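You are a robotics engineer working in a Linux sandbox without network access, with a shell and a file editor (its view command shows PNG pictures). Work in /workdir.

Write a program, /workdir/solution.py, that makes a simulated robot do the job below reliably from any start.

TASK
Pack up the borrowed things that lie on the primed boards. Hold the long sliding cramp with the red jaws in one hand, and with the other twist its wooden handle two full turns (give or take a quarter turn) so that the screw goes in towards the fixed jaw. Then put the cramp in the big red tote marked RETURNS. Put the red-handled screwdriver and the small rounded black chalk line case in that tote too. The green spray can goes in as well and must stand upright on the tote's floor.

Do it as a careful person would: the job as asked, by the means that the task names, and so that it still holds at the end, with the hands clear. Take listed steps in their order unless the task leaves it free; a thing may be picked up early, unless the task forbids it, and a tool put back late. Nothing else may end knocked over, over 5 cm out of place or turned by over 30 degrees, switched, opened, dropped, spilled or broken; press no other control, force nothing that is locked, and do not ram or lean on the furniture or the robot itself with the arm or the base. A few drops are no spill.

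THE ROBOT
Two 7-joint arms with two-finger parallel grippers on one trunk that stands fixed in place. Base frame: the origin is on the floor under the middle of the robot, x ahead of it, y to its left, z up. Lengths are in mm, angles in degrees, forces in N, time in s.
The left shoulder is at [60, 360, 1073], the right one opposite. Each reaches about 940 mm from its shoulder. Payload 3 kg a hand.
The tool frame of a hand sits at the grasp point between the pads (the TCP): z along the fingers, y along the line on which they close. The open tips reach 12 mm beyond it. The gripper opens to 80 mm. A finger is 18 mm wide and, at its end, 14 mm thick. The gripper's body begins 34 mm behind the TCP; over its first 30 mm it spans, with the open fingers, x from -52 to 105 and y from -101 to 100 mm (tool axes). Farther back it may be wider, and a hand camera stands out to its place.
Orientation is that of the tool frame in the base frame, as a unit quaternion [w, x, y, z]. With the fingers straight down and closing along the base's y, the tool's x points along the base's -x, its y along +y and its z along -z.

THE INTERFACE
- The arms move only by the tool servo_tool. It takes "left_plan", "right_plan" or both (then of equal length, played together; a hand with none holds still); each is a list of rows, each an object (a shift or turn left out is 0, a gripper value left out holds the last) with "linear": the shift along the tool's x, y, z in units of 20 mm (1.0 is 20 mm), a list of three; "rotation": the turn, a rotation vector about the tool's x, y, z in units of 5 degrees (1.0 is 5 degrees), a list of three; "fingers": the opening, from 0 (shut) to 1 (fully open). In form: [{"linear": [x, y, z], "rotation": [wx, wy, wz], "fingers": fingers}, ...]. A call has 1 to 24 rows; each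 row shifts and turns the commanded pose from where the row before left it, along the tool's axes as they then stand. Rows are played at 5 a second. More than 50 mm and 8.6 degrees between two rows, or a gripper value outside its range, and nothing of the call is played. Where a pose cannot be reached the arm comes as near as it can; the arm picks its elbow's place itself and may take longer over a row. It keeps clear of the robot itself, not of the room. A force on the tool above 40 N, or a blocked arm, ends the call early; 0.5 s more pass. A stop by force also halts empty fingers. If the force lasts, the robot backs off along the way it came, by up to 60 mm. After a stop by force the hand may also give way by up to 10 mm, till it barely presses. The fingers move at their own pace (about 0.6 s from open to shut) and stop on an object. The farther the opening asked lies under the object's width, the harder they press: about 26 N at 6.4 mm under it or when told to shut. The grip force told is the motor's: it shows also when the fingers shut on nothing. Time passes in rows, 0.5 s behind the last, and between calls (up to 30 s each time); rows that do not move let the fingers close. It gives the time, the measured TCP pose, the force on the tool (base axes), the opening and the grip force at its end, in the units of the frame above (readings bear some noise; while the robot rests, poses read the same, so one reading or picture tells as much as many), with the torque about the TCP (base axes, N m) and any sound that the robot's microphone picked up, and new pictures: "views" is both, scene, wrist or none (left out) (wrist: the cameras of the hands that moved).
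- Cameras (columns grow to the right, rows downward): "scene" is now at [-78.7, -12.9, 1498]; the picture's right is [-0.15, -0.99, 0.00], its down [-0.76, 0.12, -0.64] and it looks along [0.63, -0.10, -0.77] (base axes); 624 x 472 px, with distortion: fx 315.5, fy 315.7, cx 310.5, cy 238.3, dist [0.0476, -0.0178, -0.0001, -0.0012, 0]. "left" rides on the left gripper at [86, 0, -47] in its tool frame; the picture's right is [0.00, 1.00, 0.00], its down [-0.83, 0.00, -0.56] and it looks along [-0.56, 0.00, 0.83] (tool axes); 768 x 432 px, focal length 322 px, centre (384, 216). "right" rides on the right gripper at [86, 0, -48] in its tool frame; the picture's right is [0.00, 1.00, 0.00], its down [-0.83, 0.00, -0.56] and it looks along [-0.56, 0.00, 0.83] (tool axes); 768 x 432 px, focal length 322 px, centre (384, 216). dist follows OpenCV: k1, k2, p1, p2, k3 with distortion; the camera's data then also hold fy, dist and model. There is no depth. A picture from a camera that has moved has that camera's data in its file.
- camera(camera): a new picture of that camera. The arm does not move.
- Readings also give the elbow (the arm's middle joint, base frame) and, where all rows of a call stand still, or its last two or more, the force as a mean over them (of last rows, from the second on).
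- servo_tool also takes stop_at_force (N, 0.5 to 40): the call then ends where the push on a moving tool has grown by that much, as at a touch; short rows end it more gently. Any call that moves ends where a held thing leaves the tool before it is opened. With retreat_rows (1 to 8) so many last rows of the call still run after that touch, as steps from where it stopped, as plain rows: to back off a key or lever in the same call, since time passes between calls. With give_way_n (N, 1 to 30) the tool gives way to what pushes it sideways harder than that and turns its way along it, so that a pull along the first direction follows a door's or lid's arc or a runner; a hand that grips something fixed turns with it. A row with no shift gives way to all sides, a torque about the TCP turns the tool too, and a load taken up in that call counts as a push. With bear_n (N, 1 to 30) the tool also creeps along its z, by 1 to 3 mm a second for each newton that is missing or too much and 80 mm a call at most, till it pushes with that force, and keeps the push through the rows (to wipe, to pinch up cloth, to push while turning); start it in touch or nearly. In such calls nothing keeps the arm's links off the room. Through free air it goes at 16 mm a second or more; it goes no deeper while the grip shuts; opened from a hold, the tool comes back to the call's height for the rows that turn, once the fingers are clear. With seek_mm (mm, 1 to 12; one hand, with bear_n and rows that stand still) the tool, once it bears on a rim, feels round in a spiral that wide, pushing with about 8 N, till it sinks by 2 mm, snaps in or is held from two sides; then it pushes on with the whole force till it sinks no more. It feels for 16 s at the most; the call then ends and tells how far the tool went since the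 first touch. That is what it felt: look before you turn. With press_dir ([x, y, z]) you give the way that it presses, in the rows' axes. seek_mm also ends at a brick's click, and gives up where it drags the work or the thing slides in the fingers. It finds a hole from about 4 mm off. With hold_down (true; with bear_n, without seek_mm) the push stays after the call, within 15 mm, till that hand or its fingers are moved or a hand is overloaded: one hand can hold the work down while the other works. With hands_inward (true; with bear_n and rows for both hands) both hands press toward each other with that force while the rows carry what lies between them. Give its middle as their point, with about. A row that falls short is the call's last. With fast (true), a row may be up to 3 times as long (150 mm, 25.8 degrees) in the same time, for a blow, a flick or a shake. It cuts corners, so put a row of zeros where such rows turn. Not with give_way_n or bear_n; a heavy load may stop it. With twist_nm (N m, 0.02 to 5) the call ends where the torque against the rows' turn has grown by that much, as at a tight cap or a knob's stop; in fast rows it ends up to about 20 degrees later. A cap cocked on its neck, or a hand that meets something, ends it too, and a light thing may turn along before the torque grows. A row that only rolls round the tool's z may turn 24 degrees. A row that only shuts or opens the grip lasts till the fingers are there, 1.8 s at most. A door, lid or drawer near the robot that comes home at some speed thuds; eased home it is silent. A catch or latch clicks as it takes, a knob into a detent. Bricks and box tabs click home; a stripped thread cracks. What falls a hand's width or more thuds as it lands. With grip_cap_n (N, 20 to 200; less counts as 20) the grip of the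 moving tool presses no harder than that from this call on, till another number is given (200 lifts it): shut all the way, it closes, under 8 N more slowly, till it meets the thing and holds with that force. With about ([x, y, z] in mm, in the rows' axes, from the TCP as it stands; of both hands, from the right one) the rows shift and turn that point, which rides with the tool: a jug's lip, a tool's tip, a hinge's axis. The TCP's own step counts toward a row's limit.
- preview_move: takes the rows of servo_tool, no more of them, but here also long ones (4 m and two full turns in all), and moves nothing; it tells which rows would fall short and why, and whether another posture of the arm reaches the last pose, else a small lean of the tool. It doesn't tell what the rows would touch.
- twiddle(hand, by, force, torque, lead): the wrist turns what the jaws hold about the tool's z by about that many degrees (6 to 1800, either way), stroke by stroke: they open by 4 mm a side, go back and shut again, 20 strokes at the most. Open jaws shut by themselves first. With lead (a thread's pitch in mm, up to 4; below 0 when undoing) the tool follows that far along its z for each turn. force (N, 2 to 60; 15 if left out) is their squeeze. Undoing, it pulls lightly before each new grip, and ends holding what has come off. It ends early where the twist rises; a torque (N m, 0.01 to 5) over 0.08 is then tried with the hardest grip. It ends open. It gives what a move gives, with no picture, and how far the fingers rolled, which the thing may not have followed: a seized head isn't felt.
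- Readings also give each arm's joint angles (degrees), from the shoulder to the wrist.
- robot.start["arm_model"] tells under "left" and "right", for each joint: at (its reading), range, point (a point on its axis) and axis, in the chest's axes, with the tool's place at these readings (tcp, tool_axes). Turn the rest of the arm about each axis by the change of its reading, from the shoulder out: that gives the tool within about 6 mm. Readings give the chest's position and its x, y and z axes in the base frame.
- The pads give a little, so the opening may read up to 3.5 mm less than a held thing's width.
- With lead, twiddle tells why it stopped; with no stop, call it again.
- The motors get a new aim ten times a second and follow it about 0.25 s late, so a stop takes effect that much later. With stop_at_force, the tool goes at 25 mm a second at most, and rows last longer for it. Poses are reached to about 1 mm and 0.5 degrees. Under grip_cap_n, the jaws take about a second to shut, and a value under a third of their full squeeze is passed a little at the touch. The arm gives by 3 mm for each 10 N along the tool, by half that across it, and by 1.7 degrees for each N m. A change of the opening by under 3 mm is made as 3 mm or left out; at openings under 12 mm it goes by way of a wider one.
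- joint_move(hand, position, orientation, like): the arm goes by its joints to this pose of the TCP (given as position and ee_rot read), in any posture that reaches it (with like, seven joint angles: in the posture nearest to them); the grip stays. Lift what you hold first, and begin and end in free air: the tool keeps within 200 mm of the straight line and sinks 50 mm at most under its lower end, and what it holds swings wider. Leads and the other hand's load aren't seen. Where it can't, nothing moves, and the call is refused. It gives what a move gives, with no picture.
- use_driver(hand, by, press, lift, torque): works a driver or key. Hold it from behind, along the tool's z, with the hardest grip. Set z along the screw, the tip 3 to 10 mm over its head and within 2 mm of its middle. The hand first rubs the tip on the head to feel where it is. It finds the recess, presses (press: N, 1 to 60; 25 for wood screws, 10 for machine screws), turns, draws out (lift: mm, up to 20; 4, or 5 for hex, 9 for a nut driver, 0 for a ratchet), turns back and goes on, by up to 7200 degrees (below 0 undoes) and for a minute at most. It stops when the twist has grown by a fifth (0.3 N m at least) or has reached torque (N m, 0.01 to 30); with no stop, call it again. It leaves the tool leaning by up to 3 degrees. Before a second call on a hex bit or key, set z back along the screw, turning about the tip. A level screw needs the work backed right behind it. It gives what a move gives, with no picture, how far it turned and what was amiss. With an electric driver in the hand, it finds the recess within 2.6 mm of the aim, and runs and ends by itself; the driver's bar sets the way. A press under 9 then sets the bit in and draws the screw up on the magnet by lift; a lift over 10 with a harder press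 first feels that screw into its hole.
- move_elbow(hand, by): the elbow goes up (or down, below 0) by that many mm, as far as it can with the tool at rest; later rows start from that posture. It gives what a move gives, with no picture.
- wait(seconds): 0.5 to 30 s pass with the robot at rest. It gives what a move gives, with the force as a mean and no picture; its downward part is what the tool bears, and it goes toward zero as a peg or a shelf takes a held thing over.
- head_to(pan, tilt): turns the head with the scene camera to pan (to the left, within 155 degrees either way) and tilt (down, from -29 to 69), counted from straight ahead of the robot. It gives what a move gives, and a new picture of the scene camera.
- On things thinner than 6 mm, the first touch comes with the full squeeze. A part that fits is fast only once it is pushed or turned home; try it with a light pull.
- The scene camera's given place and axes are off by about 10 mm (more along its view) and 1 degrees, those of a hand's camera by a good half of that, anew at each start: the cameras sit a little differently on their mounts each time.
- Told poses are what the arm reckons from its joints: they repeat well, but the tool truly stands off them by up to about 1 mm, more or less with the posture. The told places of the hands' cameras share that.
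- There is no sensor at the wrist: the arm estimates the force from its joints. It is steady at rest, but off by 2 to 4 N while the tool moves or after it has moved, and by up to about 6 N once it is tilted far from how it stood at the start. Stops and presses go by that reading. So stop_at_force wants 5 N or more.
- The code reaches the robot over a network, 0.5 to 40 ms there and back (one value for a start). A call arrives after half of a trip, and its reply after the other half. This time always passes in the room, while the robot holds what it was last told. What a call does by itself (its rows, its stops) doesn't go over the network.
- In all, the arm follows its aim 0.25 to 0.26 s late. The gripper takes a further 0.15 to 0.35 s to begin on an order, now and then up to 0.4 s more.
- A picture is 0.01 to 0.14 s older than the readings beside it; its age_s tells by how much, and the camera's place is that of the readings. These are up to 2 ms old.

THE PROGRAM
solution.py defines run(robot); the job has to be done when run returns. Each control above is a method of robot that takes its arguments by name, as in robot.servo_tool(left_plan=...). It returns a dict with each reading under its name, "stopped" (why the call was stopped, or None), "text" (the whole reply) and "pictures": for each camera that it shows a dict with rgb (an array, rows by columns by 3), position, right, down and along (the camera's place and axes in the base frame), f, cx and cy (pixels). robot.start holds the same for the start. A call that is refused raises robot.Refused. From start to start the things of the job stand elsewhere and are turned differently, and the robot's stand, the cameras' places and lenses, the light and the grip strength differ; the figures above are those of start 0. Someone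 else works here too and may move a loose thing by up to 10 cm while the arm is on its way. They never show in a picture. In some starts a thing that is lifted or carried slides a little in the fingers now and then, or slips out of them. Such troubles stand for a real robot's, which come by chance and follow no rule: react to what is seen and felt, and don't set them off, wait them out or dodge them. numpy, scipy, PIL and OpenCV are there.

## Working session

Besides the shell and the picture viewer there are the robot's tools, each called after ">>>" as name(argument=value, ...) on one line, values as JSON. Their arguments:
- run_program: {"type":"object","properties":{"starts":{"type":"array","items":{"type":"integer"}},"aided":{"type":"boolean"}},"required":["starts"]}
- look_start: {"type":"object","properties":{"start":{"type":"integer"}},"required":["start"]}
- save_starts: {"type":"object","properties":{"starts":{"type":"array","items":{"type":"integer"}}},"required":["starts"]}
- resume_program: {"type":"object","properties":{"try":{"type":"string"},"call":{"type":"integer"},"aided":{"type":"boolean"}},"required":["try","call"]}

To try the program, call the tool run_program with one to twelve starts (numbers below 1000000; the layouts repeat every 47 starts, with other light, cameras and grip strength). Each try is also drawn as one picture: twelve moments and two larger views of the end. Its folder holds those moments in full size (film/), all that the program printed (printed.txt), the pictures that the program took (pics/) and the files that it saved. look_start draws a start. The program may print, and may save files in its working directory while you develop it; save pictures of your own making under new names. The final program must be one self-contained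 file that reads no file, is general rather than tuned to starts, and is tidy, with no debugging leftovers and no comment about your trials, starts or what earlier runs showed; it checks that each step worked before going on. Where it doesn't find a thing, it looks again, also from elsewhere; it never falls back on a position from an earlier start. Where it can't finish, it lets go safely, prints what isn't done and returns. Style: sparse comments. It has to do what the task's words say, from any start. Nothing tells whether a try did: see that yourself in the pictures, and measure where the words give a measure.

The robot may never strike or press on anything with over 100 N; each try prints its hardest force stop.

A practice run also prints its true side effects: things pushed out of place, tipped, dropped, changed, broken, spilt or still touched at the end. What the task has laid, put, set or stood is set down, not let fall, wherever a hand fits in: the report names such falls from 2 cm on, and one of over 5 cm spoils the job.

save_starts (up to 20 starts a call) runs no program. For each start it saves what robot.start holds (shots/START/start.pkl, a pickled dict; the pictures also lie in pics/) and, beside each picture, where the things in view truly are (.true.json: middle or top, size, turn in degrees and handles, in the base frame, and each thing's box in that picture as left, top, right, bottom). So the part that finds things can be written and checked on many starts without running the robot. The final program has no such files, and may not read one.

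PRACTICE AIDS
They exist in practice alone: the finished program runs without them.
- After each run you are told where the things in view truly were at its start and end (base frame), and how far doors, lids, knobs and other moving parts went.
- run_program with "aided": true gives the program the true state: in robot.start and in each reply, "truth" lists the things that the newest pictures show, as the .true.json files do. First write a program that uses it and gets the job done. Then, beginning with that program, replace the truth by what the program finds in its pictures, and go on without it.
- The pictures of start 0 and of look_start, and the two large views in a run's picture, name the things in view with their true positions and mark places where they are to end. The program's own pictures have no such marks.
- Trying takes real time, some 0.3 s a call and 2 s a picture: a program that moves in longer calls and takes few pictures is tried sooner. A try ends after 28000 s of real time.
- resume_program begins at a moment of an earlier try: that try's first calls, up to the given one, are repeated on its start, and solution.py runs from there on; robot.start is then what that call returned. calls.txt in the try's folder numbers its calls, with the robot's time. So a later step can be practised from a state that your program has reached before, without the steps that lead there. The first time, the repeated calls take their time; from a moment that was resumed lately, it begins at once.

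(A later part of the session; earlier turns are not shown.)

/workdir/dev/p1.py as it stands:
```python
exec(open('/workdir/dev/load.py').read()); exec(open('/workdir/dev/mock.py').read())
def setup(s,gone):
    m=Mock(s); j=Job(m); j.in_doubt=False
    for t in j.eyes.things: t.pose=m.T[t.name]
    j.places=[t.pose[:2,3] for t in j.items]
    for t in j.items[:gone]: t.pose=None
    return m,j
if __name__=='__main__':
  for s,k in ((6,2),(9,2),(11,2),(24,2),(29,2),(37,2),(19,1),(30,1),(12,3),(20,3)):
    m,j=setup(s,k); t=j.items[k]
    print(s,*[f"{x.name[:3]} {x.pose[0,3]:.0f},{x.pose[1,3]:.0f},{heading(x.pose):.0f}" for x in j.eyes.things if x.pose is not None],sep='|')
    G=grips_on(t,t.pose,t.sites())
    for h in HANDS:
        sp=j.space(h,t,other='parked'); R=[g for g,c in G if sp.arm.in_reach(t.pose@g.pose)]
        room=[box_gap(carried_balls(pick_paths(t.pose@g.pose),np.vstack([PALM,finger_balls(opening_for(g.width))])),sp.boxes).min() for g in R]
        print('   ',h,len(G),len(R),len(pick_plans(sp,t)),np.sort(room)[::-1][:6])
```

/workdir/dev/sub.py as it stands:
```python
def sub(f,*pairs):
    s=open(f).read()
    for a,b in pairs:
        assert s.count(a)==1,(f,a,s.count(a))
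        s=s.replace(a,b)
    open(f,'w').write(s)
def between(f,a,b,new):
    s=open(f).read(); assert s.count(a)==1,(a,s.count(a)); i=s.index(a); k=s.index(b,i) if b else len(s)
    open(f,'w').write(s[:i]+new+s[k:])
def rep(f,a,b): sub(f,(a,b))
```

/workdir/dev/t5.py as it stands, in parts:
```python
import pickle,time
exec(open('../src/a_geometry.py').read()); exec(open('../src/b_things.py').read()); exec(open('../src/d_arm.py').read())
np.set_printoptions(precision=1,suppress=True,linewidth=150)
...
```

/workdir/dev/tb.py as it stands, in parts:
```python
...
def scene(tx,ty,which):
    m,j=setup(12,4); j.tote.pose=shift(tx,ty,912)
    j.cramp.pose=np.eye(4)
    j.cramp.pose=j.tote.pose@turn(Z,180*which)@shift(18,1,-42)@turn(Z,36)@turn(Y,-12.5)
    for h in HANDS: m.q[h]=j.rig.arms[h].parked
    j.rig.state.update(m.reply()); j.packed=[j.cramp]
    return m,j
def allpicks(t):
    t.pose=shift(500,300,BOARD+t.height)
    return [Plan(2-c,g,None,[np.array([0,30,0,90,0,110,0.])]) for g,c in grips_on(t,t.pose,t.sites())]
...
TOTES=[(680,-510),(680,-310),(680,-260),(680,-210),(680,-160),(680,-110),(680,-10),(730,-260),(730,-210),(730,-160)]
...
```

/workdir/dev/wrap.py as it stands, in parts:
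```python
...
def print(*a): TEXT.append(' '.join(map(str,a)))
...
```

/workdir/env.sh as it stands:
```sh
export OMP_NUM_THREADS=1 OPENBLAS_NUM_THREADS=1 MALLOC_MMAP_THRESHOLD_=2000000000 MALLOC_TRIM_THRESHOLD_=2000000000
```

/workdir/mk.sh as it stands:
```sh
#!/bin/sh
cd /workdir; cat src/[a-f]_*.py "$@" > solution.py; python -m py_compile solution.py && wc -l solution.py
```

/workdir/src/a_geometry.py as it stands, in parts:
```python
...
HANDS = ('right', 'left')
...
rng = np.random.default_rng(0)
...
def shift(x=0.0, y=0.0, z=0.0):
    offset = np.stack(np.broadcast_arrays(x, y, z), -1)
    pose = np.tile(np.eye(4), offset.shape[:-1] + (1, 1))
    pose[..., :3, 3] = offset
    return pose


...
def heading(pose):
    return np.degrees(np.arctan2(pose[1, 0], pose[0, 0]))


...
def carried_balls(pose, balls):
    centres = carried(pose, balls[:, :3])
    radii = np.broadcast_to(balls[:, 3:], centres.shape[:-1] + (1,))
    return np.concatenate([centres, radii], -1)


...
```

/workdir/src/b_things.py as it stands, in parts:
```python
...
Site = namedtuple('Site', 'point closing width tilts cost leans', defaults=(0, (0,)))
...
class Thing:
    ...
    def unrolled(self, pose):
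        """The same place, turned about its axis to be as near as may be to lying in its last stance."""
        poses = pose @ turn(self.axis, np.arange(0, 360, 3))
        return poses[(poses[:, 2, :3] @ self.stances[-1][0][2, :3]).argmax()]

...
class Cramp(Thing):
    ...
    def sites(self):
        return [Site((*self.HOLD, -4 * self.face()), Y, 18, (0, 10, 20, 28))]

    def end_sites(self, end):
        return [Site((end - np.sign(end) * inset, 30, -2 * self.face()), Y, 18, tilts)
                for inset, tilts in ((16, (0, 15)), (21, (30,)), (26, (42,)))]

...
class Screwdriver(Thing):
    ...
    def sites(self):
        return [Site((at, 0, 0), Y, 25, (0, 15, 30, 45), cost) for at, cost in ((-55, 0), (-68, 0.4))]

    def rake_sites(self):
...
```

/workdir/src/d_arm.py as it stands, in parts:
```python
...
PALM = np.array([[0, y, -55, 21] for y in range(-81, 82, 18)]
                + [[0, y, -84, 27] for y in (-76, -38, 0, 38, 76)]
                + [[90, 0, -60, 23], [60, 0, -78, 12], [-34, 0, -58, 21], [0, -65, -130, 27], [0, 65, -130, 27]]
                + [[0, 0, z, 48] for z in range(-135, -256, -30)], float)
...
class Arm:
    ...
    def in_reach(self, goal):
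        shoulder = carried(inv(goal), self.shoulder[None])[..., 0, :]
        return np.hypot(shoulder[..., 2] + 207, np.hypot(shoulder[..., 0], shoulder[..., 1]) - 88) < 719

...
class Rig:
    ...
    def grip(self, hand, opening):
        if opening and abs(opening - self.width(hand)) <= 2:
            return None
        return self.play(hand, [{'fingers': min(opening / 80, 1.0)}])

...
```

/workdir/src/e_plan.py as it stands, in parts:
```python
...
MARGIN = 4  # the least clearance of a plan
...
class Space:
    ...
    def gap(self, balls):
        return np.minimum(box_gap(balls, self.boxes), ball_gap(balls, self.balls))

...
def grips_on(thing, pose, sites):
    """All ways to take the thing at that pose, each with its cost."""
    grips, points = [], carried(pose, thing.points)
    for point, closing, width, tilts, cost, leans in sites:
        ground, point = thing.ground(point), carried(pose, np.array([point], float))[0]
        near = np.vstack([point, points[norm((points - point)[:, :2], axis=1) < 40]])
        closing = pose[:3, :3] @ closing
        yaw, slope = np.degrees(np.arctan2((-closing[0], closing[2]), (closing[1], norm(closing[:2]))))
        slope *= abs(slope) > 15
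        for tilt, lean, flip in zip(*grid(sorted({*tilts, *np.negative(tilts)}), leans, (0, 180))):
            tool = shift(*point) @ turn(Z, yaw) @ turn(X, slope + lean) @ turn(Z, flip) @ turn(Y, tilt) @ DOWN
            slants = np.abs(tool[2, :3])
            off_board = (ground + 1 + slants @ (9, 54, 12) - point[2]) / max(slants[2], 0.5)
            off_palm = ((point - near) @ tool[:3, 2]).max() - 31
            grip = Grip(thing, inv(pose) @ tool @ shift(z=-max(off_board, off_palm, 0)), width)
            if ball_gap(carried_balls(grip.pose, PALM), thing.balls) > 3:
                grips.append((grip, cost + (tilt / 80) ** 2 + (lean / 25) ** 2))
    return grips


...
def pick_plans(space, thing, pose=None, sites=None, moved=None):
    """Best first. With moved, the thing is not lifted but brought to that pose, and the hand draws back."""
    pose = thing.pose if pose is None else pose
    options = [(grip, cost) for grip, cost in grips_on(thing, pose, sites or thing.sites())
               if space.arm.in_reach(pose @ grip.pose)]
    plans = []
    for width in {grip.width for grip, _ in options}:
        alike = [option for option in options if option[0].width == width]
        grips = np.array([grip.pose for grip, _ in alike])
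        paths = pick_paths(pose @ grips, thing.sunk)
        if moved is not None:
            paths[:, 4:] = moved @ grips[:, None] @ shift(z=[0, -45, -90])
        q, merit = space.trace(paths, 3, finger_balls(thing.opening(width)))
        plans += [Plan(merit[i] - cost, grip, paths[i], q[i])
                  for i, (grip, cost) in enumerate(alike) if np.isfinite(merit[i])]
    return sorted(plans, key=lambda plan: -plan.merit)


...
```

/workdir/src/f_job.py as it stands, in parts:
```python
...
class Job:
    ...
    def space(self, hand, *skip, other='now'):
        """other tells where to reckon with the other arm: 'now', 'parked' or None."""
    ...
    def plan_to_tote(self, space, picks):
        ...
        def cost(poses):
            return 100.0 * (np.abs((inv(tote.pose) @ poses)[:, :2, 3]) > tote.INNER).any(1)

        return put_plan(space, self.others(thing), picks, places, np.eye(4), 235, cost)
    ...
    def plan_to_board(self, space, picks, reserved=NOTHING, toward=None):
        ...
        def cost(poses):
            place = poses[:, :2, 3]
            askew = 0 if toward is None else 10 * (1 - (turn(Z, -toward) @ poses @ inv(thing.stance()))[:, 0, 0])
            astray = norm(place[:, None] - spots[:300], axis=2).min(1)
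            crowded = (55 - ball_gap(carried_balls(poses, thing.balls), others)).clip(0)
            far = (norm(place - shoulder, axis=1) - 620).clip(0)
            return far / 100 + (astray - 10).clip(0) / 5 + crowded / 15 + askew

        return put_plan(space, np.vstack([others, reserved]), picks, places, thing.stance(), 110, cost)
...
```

```bash
cd /workdir && cat dev/tb2.py dev/mock.py dev/load.py dev/st.py
```

```text
exec(open('/workdir/dev/tb.py').read().split("if __name__=='__main__':\n  for tx")[0])

for tx,ty in [(680,-510),(680,-260),(680,-210),(680,-110),(730,-210),(680,-10)][int(sys.argv[1])::2]:
    for which in (0,1):
        m,j=scene(tx,ty,which); out=[]
        for t in (j.driver,j.driver):
            picks=allpicks(t)
            for h in HANDS[:1+(ty>-150)]:
                t0=time.time(); sp=j.space(h,t,other='parked'); r=j.plan_to_tote(sp,picks)
                if r: P=r[1].path[-1]@inv(r[1].grip.pose)
                out.append((f"{h[0]}:----------------------" if not r else f"{h[0]}:{r[1].merit:4.1f} {room(sp,r[1])[0]:2.0f},{room(sp,r[1])[1]:2.0f} t{np.degrees(np.arccos(min(1,-r[1].path[-1,2,2]))):2.0f} p{np.degrees(P[2,0]):2.0f} r{np.degrees(P[2,1]):3.0f} {r[1].grip.pose[0,3]:.0f} {heading(P):4.0f}"))
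            t.pose=None
        print(tx,ty,(' 36','144')[which],*out,sep=' | ',flush=True)
"""Kinematic stand-in: mock.py START [extra files]; runs solution-like source with true poses."""
class Mock:
    class Refused(Exception): pass
    def __init__(s,n):
        s.start,s.T=start(n); s.st=dict(s.start); s.arms={h:Arm(s.start,h) for h in HANDS}; s.q={h:np.array(s.start[f'{h}_joint angles']) for h in HANDS}
        s.w={h:80.1 for h in HANDS}; s.att={h:None for h in HANDS}; s.t=0; s.worst=0; s.trace=[]
        s.things={t.name:t for t in (Tote(),Cramp(),Screwdriver(),ChalkLine(),Can())}
        s.start.update(s.reply())
    def tool(s,h): return s.arms[h].fk(s.q[h])[0][0]
    def reply(s):
        r=dict(t=s.t,stopped=None,text='',pictures=s.start['pictures'])
        for h in HANDS[::-1]:
            T=s.tool(h); r.update({f'{h}_position':T[:3,3].tolist(),f'{h}_ee_rot':np.roll(Rotation.from_matrix(T[:3,:3]).as_quat(),1).tolist(),f'{h}_width':s.w[h],f'{h}_joint angles':s.q[h].tolist(),f'{h}_contact_force':[0,0,0],f'{h}_ft_torque':[0,0,0],f'{h}_grip_force':0})
            if s.att[h]: s.T[s.att[h][0]]=T@s.att[h][1]
        back={v:k for k,v in NAMES.items()}
        r['truth']=[dict(name=back[n],centre=P[:3,3].tolist(),yaw=heading(P)-(90 if n=='tote' else 0),tilt=0) for n,P in s.T.items()]
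        return r
    def camera(s,camera): return s.reply()
    def wait(s,seconds): return s.reply()
    def head_to(s,**k): return s.reply()
    def preview_move(s,**k): return s.reply()
    def joint_move(s,hand,position,orientation,like): s.q[hand]=np.array(like); s.t+=2; return s.reply()
    def servo_tool(s,left_plan=None,right_plan=None,**k):
        for h,rows in (('left',left_plan),('right',right_plan)):
            if not rows: continue
            assert len(rows)<=24; T=s.tool(h); s.t+=.5+.2*len(rows)
            for r in rows:
                l,w=np.multiply(r.get('linear',[0,0,0]),20),np.multiply(r.get('rotation',[0,0,0]),5); assert norm(l)<=50 and norm(w)<=8.6
                T=T@shift(*l)@spin(w); q,m=s.arms[h].ik(T[None],s.q[h][None],6); s.q[h]=q[0]
                if m[0]>3:
                    s.worst=max(s.worst,m[0]); import traceback; w=[f.name for f in traceback.extract_stack()][-6:-2]
                    if w!=getattr(s,'w0',0): s.w0=w; print('MISS',*w,h,s.q[h].round(),T[:3,3].round())
                if s.att[h] and s.att[h][0] in('screwdriver','cramp'):
                    tl=s.things[s.att[h][0]]; tl.pose=T@s.att[h][1]
                    for F in tl.pose@tl.rake_faces():
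                        for n in ('chalk line','spray can'):
                            b=carried(inv(F)@s.T[n],s.things[n].points); c=(inv(F)@s.T[n])[:3,3]; pen=2-b[:,0].min()
                            if 0<pen<15 and c[0]>0 and abs(c[1])<30 and F[2,3]<845 and abs(F[2,0])<.03 and s.T[n][0,3]>700 and s.T[n][1,3]>s.T['tote'][1,3]+170: s.T[n]=shift(*(F[:3,0]*pen*(1,1,0)))@s.T[n]
                if 'fingers' in r:
                    assert 0<=r['fingers']<=1
                    s.w[h]=80*r['fingers']
                    if r['fingers']: s.att[h]=None
                    else:
                        for n,P in s.T.items():
                            t=s.things[n]; t.pose=P
                            if n!='tote' and box_gap(np.r_[T[:3,3],5][None],t.boxes())<0:
                                s.w[h]={'cramp':18,'screwdriver':24,'chalk line':40 if abs(T[:3,1]@P[:3,1])>.7 else 69,'spray can':55}[n]
                                if not(h=='left' and s.att['right']): s.att[h]=(n,inv(T)@P)
        return s.reply()
def true_eyes(m):
    def locate(self,things,views,tumbled):
        for t in things: t.pose=m.T[t.name].copy()
    Eyes.locate=locate; Eyes.follow=lambda *a:True; Eyes.has_moved=lambda *a:False
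    Eyes.view=lambda self,name:name; Eyes.guesses=lambda self,t,v:[m.T[t.name]]
import pickle,time,json,glob,sys
for f in sorted(glob.glob('/workdir/src/[a-f]_*.py')): exec(compile(open(f).read(),f,'exec'))
np.set_printoptions(precision=1,suppress=True,linewidth=170)
NAMES={'sliding cramp':'cramp','screwdriver':'screwdriver','black chalk line':'chalk line','primer spray can':'spray can','returns tote':'tote'}
def true_poses(T):
    out={}
    for t in T:
        n=NAMES.get(t['name'])
        if n: out[n]=shift(*t['centre'])@turn(Z,t['yaw']+(90 if n=='tote' else 0))
    return out
def start(s):
    d=pickle.load(open(f'/workdir/shots/{s}/start.pkl','rb'))
    return d,true_poses(json.load(open(f'/workdir/shots/{s}/pics/000_scene.true.json'))['things'])
exec(open('/workdir/dev/p1.py').read().split("if __name__")[0])
def state(run,i):
    model,L=pickle.load(open(f'/workdir/runs/{run}/log.pkl','rb')); e=L[i]
    m,j=setup(int(run.split('start')[1])%47,0); true_eyes(m)
    first=[l for l in L if all(p is not None for p in l['poses'].values())][0]
    j.places=[p[:2,3] for n,p in first['poses'].items() if n!='tote']
    for t in j.eyes.things:
        t.pose=e['poses'][t.name]
        if t.pose is not None: m.T[t.name]=t.pose.copy()
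    for h in HANDS:
        m.q[h]=np.array(e['state'][f'{h}_joint angles']); m.w[h]=e['state'][f'{h}_width']
        g=e['held'][h]
        if g: t=[t for t in j.items if t.name==g[0]][0]; j.held[h]=Grip(t,g[1],round(m.w[h])); m.att[h]=(g[0],inv(g[1]))
    j.packed=[t for t in j.items if t.name in e['packed']]; j.rig.state.update(m.reply())
    return m,j
```

View /workdir/runs/034_start221/film.png

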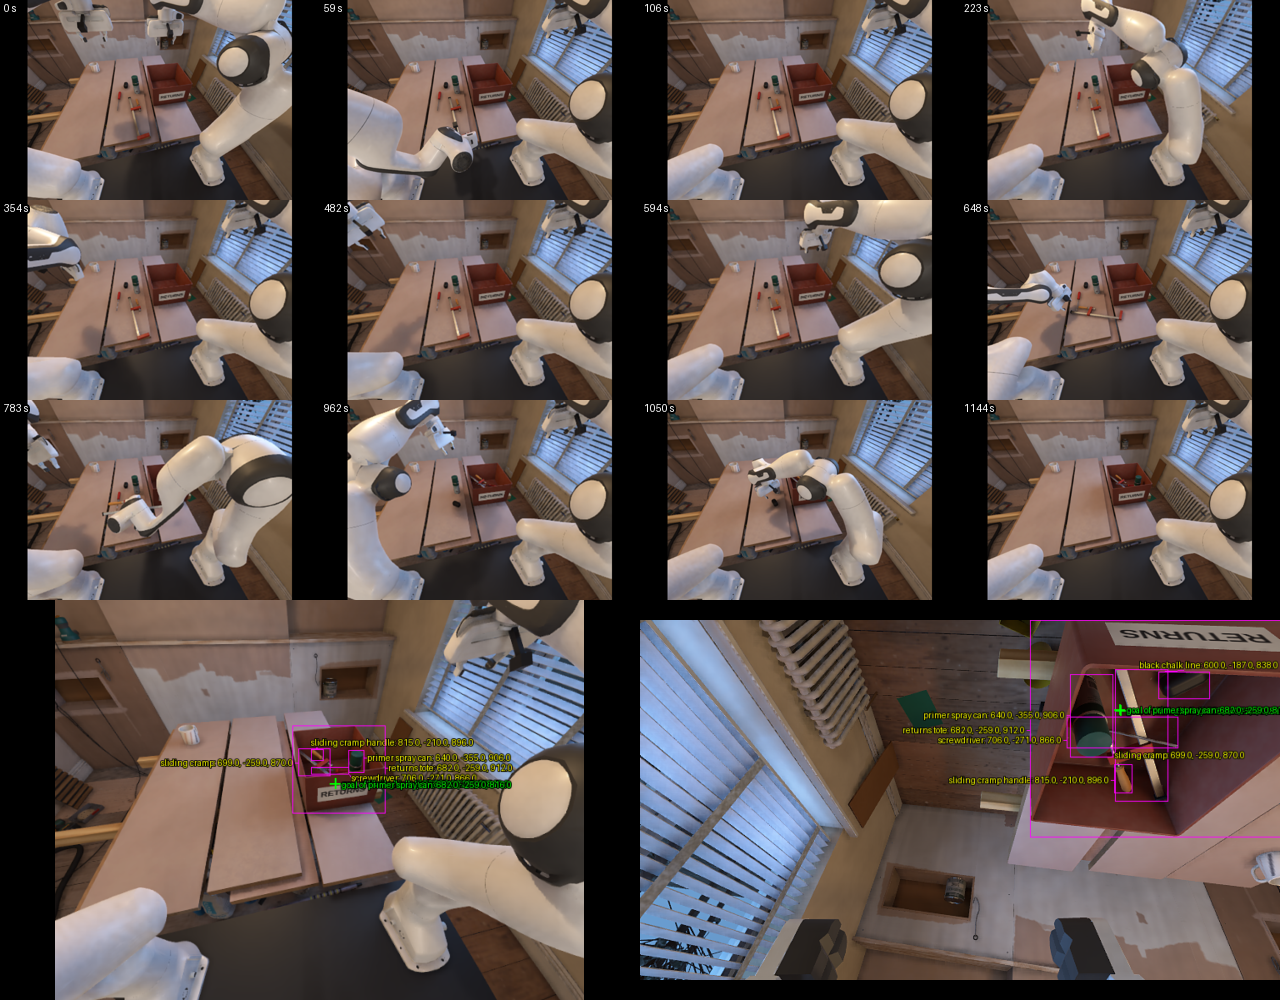

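```bash
cd /workdir && . ./env.sh && ./mk.sh dev/wrap.py && cat dev/show.py dev/p1.py | head -40
```

```text
1961 solution.py
exec(open('/workdir/dev/vis.py').read())
L=log(sys.argv[1]); ims=[]
for i in map(int,sys.argv[3:]):
    l=L[i]; j,N=restore(l); v=viewof(j,l); j.follow_hands(); ims.append(draw(v,list(N.values()),None,2)); print(i,l['cam'],l['tag'],l['state']['t'],l['state']['right_width'],l['state']['left_width'])
sheet(ims,'f',int(sys.argv[2]),min(1,1.25/int(sys.argv[2])))
exec(open('/workdir/dev/load.py').read()); exec(open('/workdir/dev/mock.py').read())
def setup(s,gone):
    m=Mock(s); j=Job(m); j.in_doubt=False
    for t in j.eyes.things: t.pose=m.T[t.name]
    j.places=[t.pose[:2,3] for t in j.items]
    for t in j.items[:gone]: t.pose=None
    return m,j
if __name__=='__main__':
  for s,k in ((6,2),(9,2),(11,2),(24,2),(29,2),(37,2),(19,1),(30,1),(12,3),(20,3)):
    m,j=setup(s,k); t=j.items[k]
    print(s,*[f"{x.name[:3]} {x.pose[0,3]:.0f},{x.pose[1,3]:.0f},{heading(x.pose):.0f}" for x in j.eyes.things if x.pose is not None],sep='|')
    G=grips_on(t,t.pose,t.sites())
    for h in HANDS:
        sp=j.space(h,t,other='parked'); R=[g for g,c in G if sp.arm.in_reach(t.pose@g.pose)]
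        room=[box_gap(carried_balls(pick_paths(t.pose@g.pose),np.vstack([PALM,finger_balls(opening_for(g.width))])),sp.boxes).min() for g in R]
        print('   ',h,len(G),len(R),len(pick_plans(sp,t)),np.sort(room)[::-1][:6])
```

>>> run_program(starts=[221,218], aided=true)

```text
start 221: the program ran to its end; ended at 692 s after 359 calls; force stops 0; side effects: none; picture: runs/035_start221/film.png
truly, at the start (base frame, mm): sliding cramp middle [438.0, 44.0, 823.0], turned 8.0 degrees; sliding cramp handle middle [571.0, 35.0, 823.0], turned to 0.0 degrees (shut 0.0, open 2880.0); returns tote middle [680.0, -260.0, 912.0], turned -90.0 degrees; screwdriver middle [622.0, 198.0, 825.0], turned 177.0 degrees; black chalk line middle [826.0, 134.0, 834.0], turned -6.0 degrees; primer spray can middle [719.0, 27.0, 902.0], turned 150.0 degrees; tote top [680.0, -260.0, 816.0], turned -90.0 degrees
truly, at the end (base frame, mm): sliding cramp middle [701.0, -259.0, 870.0], turned 36.0 degrees; sliding cramp handle middle [816.0, -210.0, 896.0], turned to 727.2 degrees (shut 0.0, open 2880.0); returns tote middle [683.0, -259.0, 912.0], turned -90.0 degrees; screwdriver middle [702.0, -273.0, 865.0], turned 114.0 degrees; black chalk line middle [560.0, -251.0, 838.0], turned -31.0 degrees; primer spray can middle [657.0, -349.0, 906.0], turned 95.0 degrees; tote top [683.0, -259.0, 816.0], turned -90.0 degrees
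truly, parts that move: sliding cramp handle turns from 0 (shut) to 2880 (open) degrees: 0 at the start, 0 to 727.2 on the way, 727.2 at the end; sliding cramp pad slides from 0 (shut) to 16 (open) mm: 0 at the start, 0 to 4 on the way, 4 at the end; sliding cramp jaw slides from 0 (shut) to 205 (open) mm: 0 at the start, 0 to 1.9 on the way, 1.9 at the end
3 setbacks

start 218: the program ran to its end; ended at 1749 s after 783 calls; force stops 1, the hardest at 40 N; side effects: screwdriver was let fall 2 cm into its place; picture: runs/035_start218/film.png
truly, at the start (base frame, mm): sliding cramp middle [406.0, 123.0, 823.0], turned 52.0 degrees; sliding cramp handle middle [508.0, 209.0, 823.0], turned to 0.0 degrees (shut 0.0, open 2880.0); returns tote middle [730.0, -260.0, 912.0], turned -90.0 degrees; screwdriver middle [722.0, 139.0, 825.0], turned 177.0 degrees; black chalk line middle [816.0, 23.0, 834.0], turned -128.0 degrees; primer spray can middle [803.0, 219.0, 902.0], turned -72.0 degrees; tote top [730.0, -260.0, 816.0], turned -90.0 degrees
truly, at the end (base frame, mm): sliding cramp middle [750.0, -258.0, 870.0], turned 36.0 degrees; sliding cramp handle middle [865.0, -210.0, 896.0], turned to 726.5 degrees (shut 0.0, open 2880.0); returns tote middle [732.0, -258.0, 912.0], turned -90.0 degrees; screwdriver middle [565.0, -53.0, 795.0], turned 4.0 degrees; black chalk line middle [713.0, -333.0, 838.0], turned 110.0 degrees; primer spray can middle [683.0, -183.0, 906.0], turned -102.0 degrees; tote top [732.0, -258.0, 816.0], turned -90.0 degrees
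truly, parts that move: sliding cramp handle turns from 0 (shut) to 2880 (open) degrees: 0 at the start, 0 to 726.5 on the way, 726.5 at the end; sliding cramp jaw slides from 0 (shut) to 205 (open) mm: 0 at the start, 0 to 1.7 on the way, 1.7 at the end; sliding cramp pad slides from 0 (shut) to 16 (open) mm: 0 at the start, 0 to 4 on the way, 4 at the end
17 setbacks Not done: the screwdriver is not packed as asked.
```

```bash
cd /workdir && cp sol_034.py solution.py; head -50 runs/035_start221/log.txt | cut -c1-150; echo ======; grep -v '^   touch' runs/035_start218/log.txt | cut -c1-150 | sed -n 12,140p
```

```text
28 survey [1 0 0] [-0 -1 -1] [-1 -0 -1] [-1 1 -0] [0 0 -0]
28 pick left cramp 1.1 [0.7 0.1 -0.7]
   #9 cramp s0.3 m0.84 d[-0 1 -0 0 -0 -0] e[-1 0 -1]
   #10 cramp s0.3 m0.68 d[-1 -0 -0 0 -0 -0] e[-2 -0 -1]
   touch [246 47 848]
Setback: the fingers did not get hold of the cramp.
94 survey [1 0 0] [0 -1 -1] [-1 0 0]t23 [0 1 -0] [1 -0 -0]
94 pick left cramp 1.0 [0.7 0.1 -0.7]
   #17 cramp s0.3 m0.84 d[-0 1 0 0 0 -0] e[-0 0 -1]
   #18 cramp s0.3 m0.74 d[-1 -1 -0 -0 -0 -0] e[-1 -1 -1]
   touch [245 47 849]
Setback: the fingers did not get hold of the cramp.
157 survey [1 0 0] [-1 -0 -1] [-1 0 0]t23 [0 1 -0] [1 -0 -0]
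157 pick left cramp 1.0 [0.7 0.1 -0.7]
   #25 cramp s0.3 m0.83 d[-0 1 0 0 0 -0] e[-1 0 -1]
   #26 cramp s0.3 m0.77 d[-1 -1 -0 -0 -0 -0] e[-2 -1 -1]
   touch [244 47 849]
Setback: the fingers did not get hold of the cramp.
222 survey [1 1 -0] [-1 -0 -2] [-0 1 0]t23 [0 1 -0] [1 0 -0]
222 set_cramp_down
222 pick right cramp 1.9 [-0.3 -0.0 -0.9]
   #33 cramp s0.4 m0.68 d[3 0 0 -0 -0 -0] e[2 0 -1]
   #34 cramp s0.2 m0.53 d[1 0 0 0 -0 0] e[3 1 -1]
265 put right 2.2 [423 23 827]
   #36 tote UNSEEN s0.0 m0.00 d[-0 0 0 -0 -0 -0] e[1 1 -0]
   #36 cramp s0.5 m0.76 d[-3 -0 -0 0 -1 0] e[1 -0 -1]t1
   touch [424 27 827]
   #37 cramp s0.3 m0.60 d[2 -1 -1 -0 0 -0] e[2 2 -2]
292 pick left cramp 1.1 [-0.1 -0.2 -1.0]
   #39 cramp s1.0 m0.73 d[-3 2 1 -0 -0 -0] e[-1 0 -1]
   #40 cramp s0.9 m0.70 d[-0 0 0 0 -0 -0] e[-1 -0 -0]
309 pick right cramp 3.7 [-0.1 -0.3 -0.9]
   #42 cramp s0.4 m0.70 d[1 -1 -0 -0 0 -0] e[1 0 1]t4
   #43 cramp s0.1 m0.57 d[0 -0 -0 0 -0 0] e[1 0 1]t4
337 twist
   #46 cramp s1.6 m0.62 d[-1 1 -1 1 0 0] e[-1 -1 0]t60
   #49 cramp s1.6 m0.61 d[-0 0 -1 0 -0 -0] e[-0 0 -1]t60
   turned 720 727.2 grip [-34 29 -3]
426 lay_cramp
   #51 cramp s0.7 m0.70 d[1 -0 0 0 1 -0] e[0 1 1]t30
   touch [656 -254 862]
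   #52 cramp s0.7 m0.72 d[-3 -0 -1 -0 -0 0] e[-2 -1 1]t12
466 pick right screwdriver 1.8 [0.3 -0.0 -1.0]
   #54 screw s0.7 m0.65 d[-1 0 0 -0 0 0] e[1 0 0]t23
   #55 screw s1.0 m0.54 d[0 0 0 -0 0 0] e[0 0 0]t23
498 put right 3.1 [722 -320 851]
   #57 tote UNSEEN s0.0 m0.00 d[0 0 -0 -0 -0 -0] e[0 0 0]
   #57 screw s1.6 m0.30 d[3 1 0 -0 2 -0] e[-2 2 2]t33
   touch [724 -321 858]
   #59 screw s1.5 m0.46 d[-8 0 -9 -0 -2 0] e[-1 -3 -9]t34
======
168 lay_cramp
   #21 cramp s0.7 m0.61 d[1 -0 2 0 -0 -0] e[-1 -0 2]t30
   #22 cramp s0.7 m0.73 d[-1 2 -2 -0 -1 -0] e[-1 -0 -1]t12
206 make_room
222 pick left spray can 2.0 [-0.0 0.0 -1.0]
   #24 spray s1.0 m0.73 d[-0 -1 0 0 0 0] e[0 -0 1]
   #25 spray s1.0 m0.72 d[-1 0 1 0 0 0] e[-0 -0 1]
234 put left 5.7 [500 99 963]
   #27 spray s1.0 m0.71 d[-0 0 1 0 -1 -1] e[1 1 2]
   #28 spray s1.0 m0.73 d[-2 -0 1 1 0 -0] e[-0 0 1]
252 pick left screwdriver 1.3 [0.0 0.0 -1.0]
   #30 screw s0.6 m0.74 d[-1 -4 0 -0 0 0] e[1 -0 1]t23
   #31 screw s1.0 m0.67 d[0 -0 0 -0 0 -0] e[0 0 1]t23
271 put left -96.9 [497 -57 833]
   #33 tote UNSEEN s0.1 m0.11 d[-0 0 -0 0 -0 -0] e[0 -1 1]
   #33 screw s1.0 m0.67 d[-3 -1 1 0 -0 -0] e[0 -0 3]t23
   #34 screw s0.6 m0.70 d[2 1 0 -0 -0 1] e[2 1 30]t23
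302 pick left screwdriver 1.3 [0.3 0.0 -1.0]
   #36 screw s0.7 m0.49 d[-1 -1 -0 -0 0 1] e[1 1 30]t23
   #37 screw s0.7 m0.47 d[1 -0 -0 -0 0 0] e[2 0 30]t23
Setback: the fingers did not get hold of the screwdriver.
389 survey [0 -1 1] [-0 1 3]t23 [-0 1 0] [-0 1 0]
389 pick left screwdriver 1.4 [-0.0 0.0 -1.0]
   #44 screw s0.7 m0.80 d[-1 -1 -1 -0 1 -0] e[-1 -0 2]t23
   #45 screw s0.7 m0.77 d[0 -0 -1 -0 0 -0] e[-1 -0 1]t23
Setback: the fingers did not get hold of the screwdriver.
475 survey [-0 1 0] [-0 0 -0]t23 [-0 1 0] [-0 1 0]
475 pick left screwdriver 1.2 [0.0 0.0 -1.0]
   #52 screw s0.6 m0.76 d[-2 -0 0 -0 0 -0] e[-2 -0 -0]t23
   #53 screw s1.0 m0.67 d[0 -1 -0 0 0 -0] e[-2 -1 -1]t23
Setback: the fingers did not get hold of the screwdriver.
557 survey [-0 1 0] [-1 1 -1]t23 [0 1 0] [-0 1 0]
557 pick left screwdriver 1.2 [-0.0 -0.0 -1.0]
589 posture off 26 [42 -57 -54 124 16 50 -92] [22 -38 -47 122 42 61 -110]
   #60 screw s0.6 m0.81 d[-2 -1 0 -0 0 -0] e[-3 -0 -1]t23
   #61 screw s1.0 m0.72 d[0 -0 -0 0 0 -0] e[-3 -1 -1]t23
Setback: the fingers did not get hold of the screwdriver.
646 survey [0 0 0] [-1 1 1]t23 [-0 1 0] [-0 1 0]
646 pick right screwdriver 1.3 [0.0 0.0 -1.0]
   #68 screw s0.7 m0.80 d[-0 -0 -0 -0 0 -0] e[-1 0 1]t23
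   #69 screw s0.7 m0.75 d[0 -0 -0 1 0 -0] e[-1 -0 1]t23
Setback: the fingers did not get hold of the screwdriver.
718 survey [0 0 0] [-0 1 1]t23 [0 1 0] [-0 1 0]
718 pick right screwdriver 1.3 [0.0 0.0 -1.0]
   #76 screw s1.0 m0.72 d[0 -0 -0 -0 0 -0] e[-0 0 1]t23
   #77 screw s0.9 m0.73 d[0 -0 0 0 0 0] e[0 0 1]t23
Setback: the fingers did not get hold of the screwdriver.
784 survey [0 0 0] [-0 1 1]t23 [0 1 0] [-0 1 0]
784 pick left screwdriver 1.2 [0.0 -0.0 -1.0]
   #84 screw s0.6 m0.78 d[-2 -1 0 0 0 -0] e[-3 -0 1]t23
   #85 screw s1.0 m0.75 d[1 -0 -0 0 0 -0] e[-2 -0 0]t23
Setback: the fingers did not get hold of the screwdriver.
868 survey [0 0 0] [-0 1 2]t23 [-0 1 0] [-0 1 0]
868 pick left screwdriver 1.3 [-0.0 -0.0 -1.0]
   #92 screw s0.6 m0.75 d[-2 -1 -0 0 0 -0] e[-2 -0 2]t23
   #93 screw s1.0 m0.75 d[1 -0 -0 0 1 -0] e[-1 -0 1]t23
Setback: the fingers did not get hold of the screwdriver.
952 survey [1 0 0] [-0 1 1]t23 [-0 1 0] [-0 1 0]
952 pick right screwdriver 1.2 [-0.0 -0.0 -1.0]
   #100 screw s1.0 m0.72 d[0 -0 -0 -0 0 -0] e[-0 0 1]t23
   #101 screw s0.9 m0.73 d[0 0 0 0 -0 0] e[0 0 1]t23
Setback: the fingers did not get hold of the screwdriver.
1026 survey [0 1 0] [-1 1 0]t23 [-0 1 0] [-0 1 0]
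1026 pick left screwdriver 1.2 [-0.0 0.0 -1.0]
   #108 screw s0.6 m0.82 d[-2 -1 -0 -1 0 -0] e[-3 -0 0]t23
   #109 screw s1.0 m0.76 d[1 -0 -0 0 0 -0] e[-2 -0 -0]t23
Setback: the fingers did not get hold of the screwdriver.
1115 survey [0 1 0] [-0 1 2]t23 [-0 1 0] [-0 1 0]
1115 pick left screwdriver 1.3 [-0.0 -0.0 -1.0]
   #116 screw s0.6 m0.78 d[-1 -1 -0 0 0 -0] e[-2 -0 2]t23
   #117 screw s1.0 m0.81 d[1 -0 -1 0 1 -0] e[-1 -1 1]t23
Setback: the fingers did not get hold of the screwdriver.
1196 survey [1 1 0] [-0 1 1]t23 [0 1 0] [-0 1 0]
1196 pick right screwdriver 1.1 [0.0 0.0 -1.0]
   #124 screw s1.0 m0.69 d[0 -0 -0 -0 0 -0] e[-0 0 1]t23
   #125 screw s0.9 m0.79 d[0 0 0 0 -0 0] e[0 1 1]t23
Setback: the fingers did not get hold of the screwdriver.
1260 survey [0 0 1] [-0 1 2]t23 [-0 1 0] [-0 1 0]
1260 pick left screwdriver 1.3 [-0.0 0.0 -1.0]
   #132 screw s1.0 m0.70 d[-0 -1 -1 -0 0 0] e[-1 -1 1]t23
   #133 screw s0.9 m0.77 d[0 0 -0 0 0 0] e[-1 -0 1]t23
1285 servo_tool stopped in row 4 (left hand): the force on the tool passed its limit at 40 N (the readings are from 
Setback: the fingers did not get hold of the screwdriver.
1330 survey [0 1 0] [-1 1 1]t23 [-0 1 0] [-0 1 0]
1330 pick right screwdriver 1.3 [0.3 0.0 -1.0]
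   #140 screw s0.7 m0.78 d[0 -1 -0 0 0 -0] e[-0 -0 1]t23
   #141 screw s0.7 m0.88 d[-1 0 -0 0 0 -0] e[-1 -0 1]t23
Setback: the fingers did not get hold of the screwdriver.
1396 survey [0 1 0] [-0 0 0]t23 [-0 1 0] [-0 1 0]
1396 pick left screwdriver 1.3 [0.0 -0.0 -1.0]
   #148 screw s0.6 m0.77 d[-2 -0 0 0 0 -0] e[-3 -0 0]t23
   #149 screw s1.0 m0.85 d[0 -0 -0 -0 0 -0] e[-2 -1 -0]t23
Setback: the fingers did not get hold of the screwdriver.
1483 survey [1 0 0] [-1 1 1]t23 [-0 1 0] [-0 1 0]
1483 pick right screwdriver 1.3 [0.0 0.0 -1.0]
   #156 screw s1.0 m0.67 d[1 -0 0 0 0 -0] e[0 0 1]t23
   #157 screw s0.9 m0.70 d[0 0 0 0 0 0] e[0 0 1]t23
Setback: the fingers did not get hold of the screwdriver.
1549 survey [0 1 0] [-0 0 1]t23 [-0 1 0] [-0 1 0]
1549 pick left screwdriver 1.2 [0.0 0.0 -1.0]
   #164 screw s0.6 m0.80 d[-2 -1 -0 -0 0 -0] e[-3 -0 1]t23
   #165 screw s1.0 m0.81 d[0 -0 -0 0 0 -0] e[-2 -1 1]t23
Setback: the fingers did not get hold of the screwdriver.
1634 survey [1 1 0] [-0 1 1]t23 [-0 1 0] [-0 1 0]
1634 pick right chalk line 0.4 [0.2 0.2 -1.0]
   #172 chalk s1.0 m0.97 d[0 -1 -0 0 0 1] e[1 1 0]
   #173 chalk s1.0 m0.86 d[-0 0 -0 0 0 1] e[1 1 0]
1659 put right 2.1 [718 -331 842]
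   #175 chalk s1.1 m0.91 d[-2 2 1 0 1 -1] e[1 2 1]t22
   #176 chalk s1.0 m1.00 d[0 -2 -9 1 -1 -11] e[0 1 3]
1689 pick right spray can 2.0 [-0.0 -0.0 -1.0]
   #178 spray s1.0 m0.66 d[1 -1 0 -0 0 0] e[0 0 0]
   #179 spray s1.0 m0.64 d[0 -0 0 -0 0 0] e[0 0 1]
1715 put right 6.4 [682 -181 968]
   #181 spray s1.2 m0.78 d[2 -0 1 0 1 -0] e[1 1 1]
   #182 spray s1.0 m0.72 d[-0 -1 3 0 0 -1] e[1 -1 4]
Not done: the screwdriver is not packed as asked.
1748 end; real 4048 cpu 505
```

View /workdir/runs/035_start218/film.png

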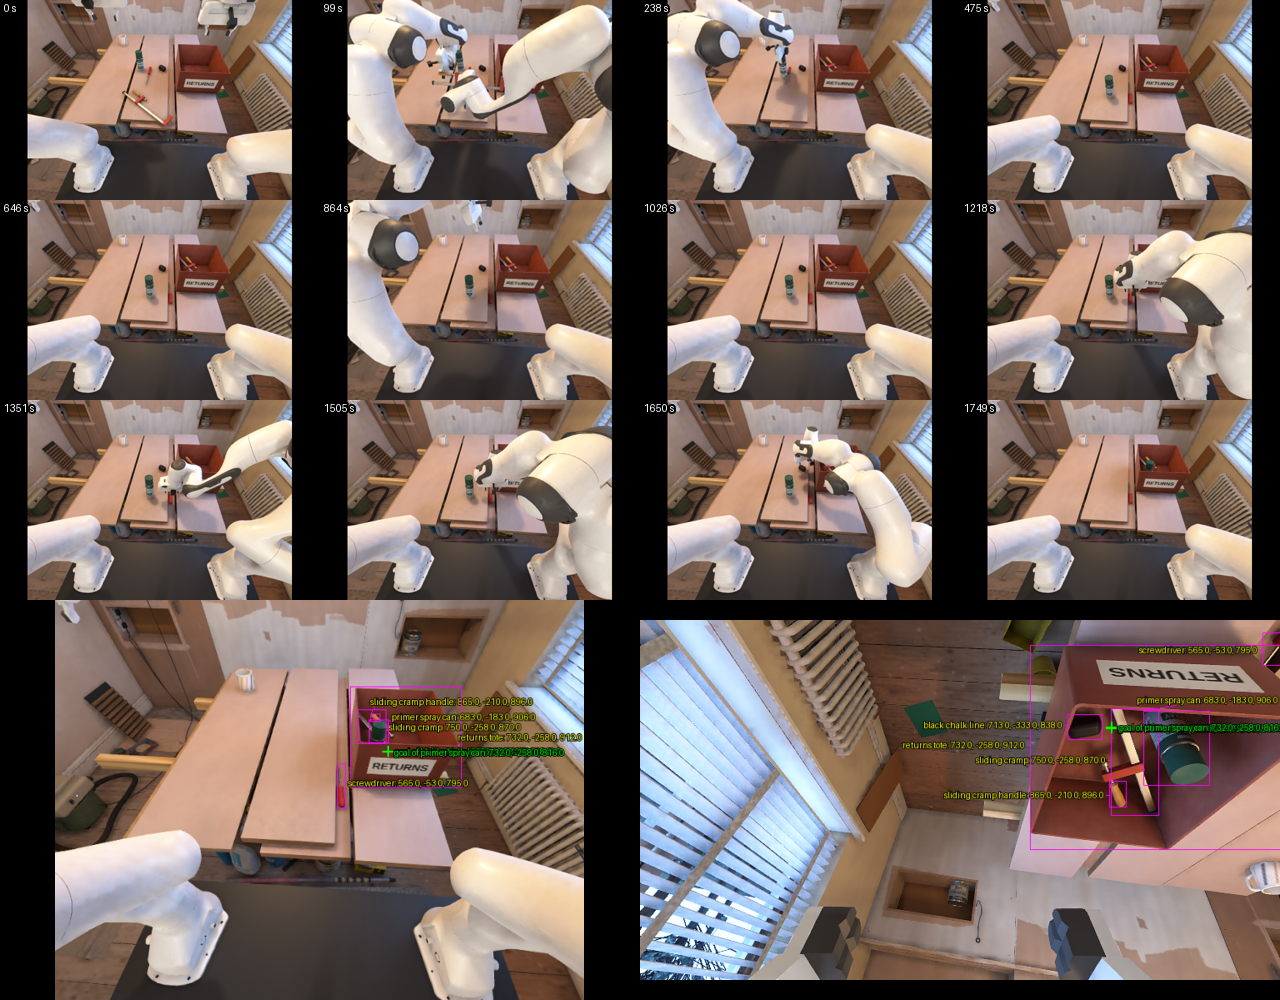

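```bash
cd /workdir && . ./env.sh && cat dev/tb.py && python - <<'E'
exec(open('dev/sub.py').read())
rep('src/f_job.py',"""            return 100.0 * (np.abs((inv(tote.pose) @ poses)[:, :2, 3]) > tote.INNER).any(1)
""","""            return np.where((np.abs((inv(tote.pose) @ poses)[:, :2, 3]) < tote.INNER).all(1), 0, np.inf)
""")
rep('src/f_job.py',"""            return far / 100 + (astray - 10).clip(0) / 5 + crowded / 15 + askew
""","""            return np.where(astray < 25, far / 100 + (astray - 10).clip(0) / 5 + crowded / 15 + askew, np.inf)
""")
rep('src/b_things.py',"((16, (0, 15)), (21, (30,)), (26, (42,)))","((19, (0, 15)), (25, (30,)), (31, (42,)))")
E
```

```text
exec(open('/workdir/dev/p1.py').read().split("if __name__")[0])
def scene(tx,ty,which):
    m,j=setup(12,4); j.tote.pose=shift(tx,ty,912)
    j.cramp.pose=np.eye(4)
    j.cramp.pose=j.tote.pose@turn(Z,180*which)@shift(18,1,-42)@turn(Z,36)@turn(Y,-12.5)
    for h in HANDS: m.q[h]=j.rig.arms[h].parked
    j.rig.state.update(m.reply()); j.packed=[j.cramp]
    return m,j
def allpicks(t):
    t.pose=shift(500,300,BOARD+t.height)
    return [Plan(2-c,g,None,[np.array([0,30,0,90,0,110,0.])]) for g,c in grips_on(t,t.pose,t.sites())]
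def room(sp,plan):
    tip=finger_balls(plan.grip.width+14)
    return box_gap(carried_balls(plan.path,np.vstack([PALM,tip])),sp.boxes).min(), sp.clearance(plan.q,tip,True).min()
TOTES=[(680,-510),(680,-310),(680,-260),(680,-210),(680,-160),(680,-110),(680,-10),(730,-260),(730,-210),(730,-160)]
if __name__=='__main__':
  for tx,ty in TOTES:
    for which in (0,1):
        m,j=scene(tx,ty,which); out=[]
        g=grips_on(j.cramp,shift(400,200,822),j.cramp.sites())
        P=j.cramp.pose; sp=j.space('right',j.cramp,other='parked')
        best_c=max([getattr(sp.choose(np.repeat((cramp_rests(j.tote,j.cramp)@gg.pose)[which:which+1],3,0),4,finger_balls(32)),'merit',-9) for gg,c in g])
        for t in (j.driver,j.chalk):
            picks=allpicks(t)
            for h in HANDS:
                sp=j.space(h,t,other='parked'); r=j.plan_to_tote(sp,picks)
                out.append(f"{h[0]}:--------------" if not r else f"{h[0]}:{r[1].merit:4.1f} {room(sp,r[1])[0]:2.0f},{room(sp,r[1])[1]:2.0f} t{np.degrees(np.arccos(-r[1].path[-1,2,2])):2.0f}")
            t.pose=None
        print(tx,ty,(36,-144)[which],f'{best_c:.1f}',*out,sep=' | ',flush=True)
```

```bash
cd /workdir && . ./env.sh && cat > dev/tb3.py <<'E'
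exec(open('/workdir/dev/tb.py').read().split("if __name__=='__main__':\n  for tx")[0])
import os
k=int(sys.argv[1]); F=f'/tmp/rests{k}.pkl'
if not os.path.exists(F):
    R=[]
    for tx,ty in TOTES[k::2]:
        for which in (0,1):
            m,j=scene(tx,ty,which); t=j.driver
            for rep in range(3):
                picks=allpicks(t); picks=[picks[i] for i in rng.choice(len(picks),6,replace=False)]
                r=j.plan_to_tote(j.space('right',t,other='parked'),picks)
                if r: R.append((tx,ty,which,r[1].path[-1]@inv(r[1].grip.pose)))
    pickle.dump(R,open(F,'wb'))
R=pickle.load(open(F,'rb')); ok=0
for tx,ty,which,P in R:
    m,j=scene(tx,ty,which); t=j.driver; t.pose=t.unrolled(shift(*rng.normal(size=2)*3)@P); t.sunk=130; t0=time.time()
    ps=[pick_plans(j.space(h,t,other='parked'),t) for h in HANDS]; ok+=any(ps)
    print(tx,ty,which,(P[:3,3]-(tx,ty,0)).round(),f'h{heading(P):.0f} p{np.degrees(P[2,0]):.0f}',[len(p) for p in ps],f'{time.time()-t0:.1f}') if not any(ps) or len(sys.argv)>2 else 0
print(ok,len(R))
E
(python dev/tb3.py 0 > /tmp/a.txt 2>&1 & python dev/tb3.py 1 > /tmp/b.txt 2>&1; wait); cat /tmp/a.txt /tmp/b.txt
```

```text
680 -510 1 [ 51. -54. 829.] h-150 p0 [0, 0] 0.1
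680 -260 0 [ 31. -17. 868.] h102 p21 [0, 0] 0.1
680 -260 0 [ 76. -28. 829.] h41 p0 [0, 0] 0.1
680 -160 0 [ 84. -18. 829.] h42 p-0 [0, 0] 0.2
680 -160 1 [ 29. -69. 829.] h-152 p-0 [0, 0] 0.1
680 -10 0 [ 81. -22. 843.] h39 p8 [0, 0] 0.2
680 -10 1 [ 70. -23. 858.] h96 p16 [0, 0] 0.2
730 -210 0 [  4. -36. 868.] h40 p21 [0, 0] 0.1
730 -210 1 [ 56. -60. 843.] h-152 p8 [0, 0] 0.1
19 28
680 -310 0 [-60. -18. 868.] h-47 p21 [0, 0] 0.1
680 -210 0 [ 21. -18. 868.] h109 p21 [0, 0] 0.1
730 -260 0 [-12. -19. 868.] h106 p21 [0, 0] 0.1
730 -260 0 [  2. -19. 868.] h110 p21 [0, 0] 0.1
730 -260 0 [ 81. -25. 836.] h40 p4 [0, 0] 0.2
730 -260 1 [ 47. -58. 836.] h-150 p4 [0, 0] 0.1
730 -260 1 [ 48.  10. 868.] h-37 p21 [0, 0] 0.2
730 -160 0 [ -3. -35. 865.] h44 p20 [0, 0] 0.1
730 -160 1 [ 43. -63. 843.] h-155 p8 [0, 0] 0.1
16 25
```

```bash
cd /workdir && . ./env.sh && python - <<'E'
exec(open('dev/sub.py').read())
rep('src/e_plan.py',"""        slope *= abs(slope) > 15
""","""        slope *= abs(slope) > 15
        if thing.sunk:  # there is little room between the tote's walls
            tilts, leans = range(min(tilts), max(tilts) + 1, 7), range(-24, 25, 8)
""")
rep('src/e_plan.py',"""    options = [(grip, cost) for grip, cost in grips_on(thing, pose, sites or thing.sites())
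               if space.arm.in_reach(pose @ grip.pose)]
""","""    options = [(grip, cost) for grip, cost in grips_on(thing, pose, sites or thing.sites())
               if space.arm.in_reach(pose @ grip.pose) and space.gap(carried_balls(pose @ grip.pose, PALM)) > MARGIN]
""")
rep('src/b_things.py',"""        return [Site((at, 0, 0), Y, 25, (0, 15, 30, 45), cost) for at, cost in ((-55, 0), (-68, 0.4))]
""","""        along = ((-55, 0), (-68, 0.4), (-40, 0.6), (-85, 1))[:4 if self.sunk else 2]
        return [Site((at, 0, 0), Y, 25, (0, 15, 30, 45), cost) for at, cost in along]
""")
E
(python dev/tb3.py 0 > /tmp/a.txt 2>&1 & python dev/tb3.py 1 > /tmp/b.txt 2>&1; wait); cat /tmp/a.txt /tmp/b.txt
```

```text
28 28
25 25
```

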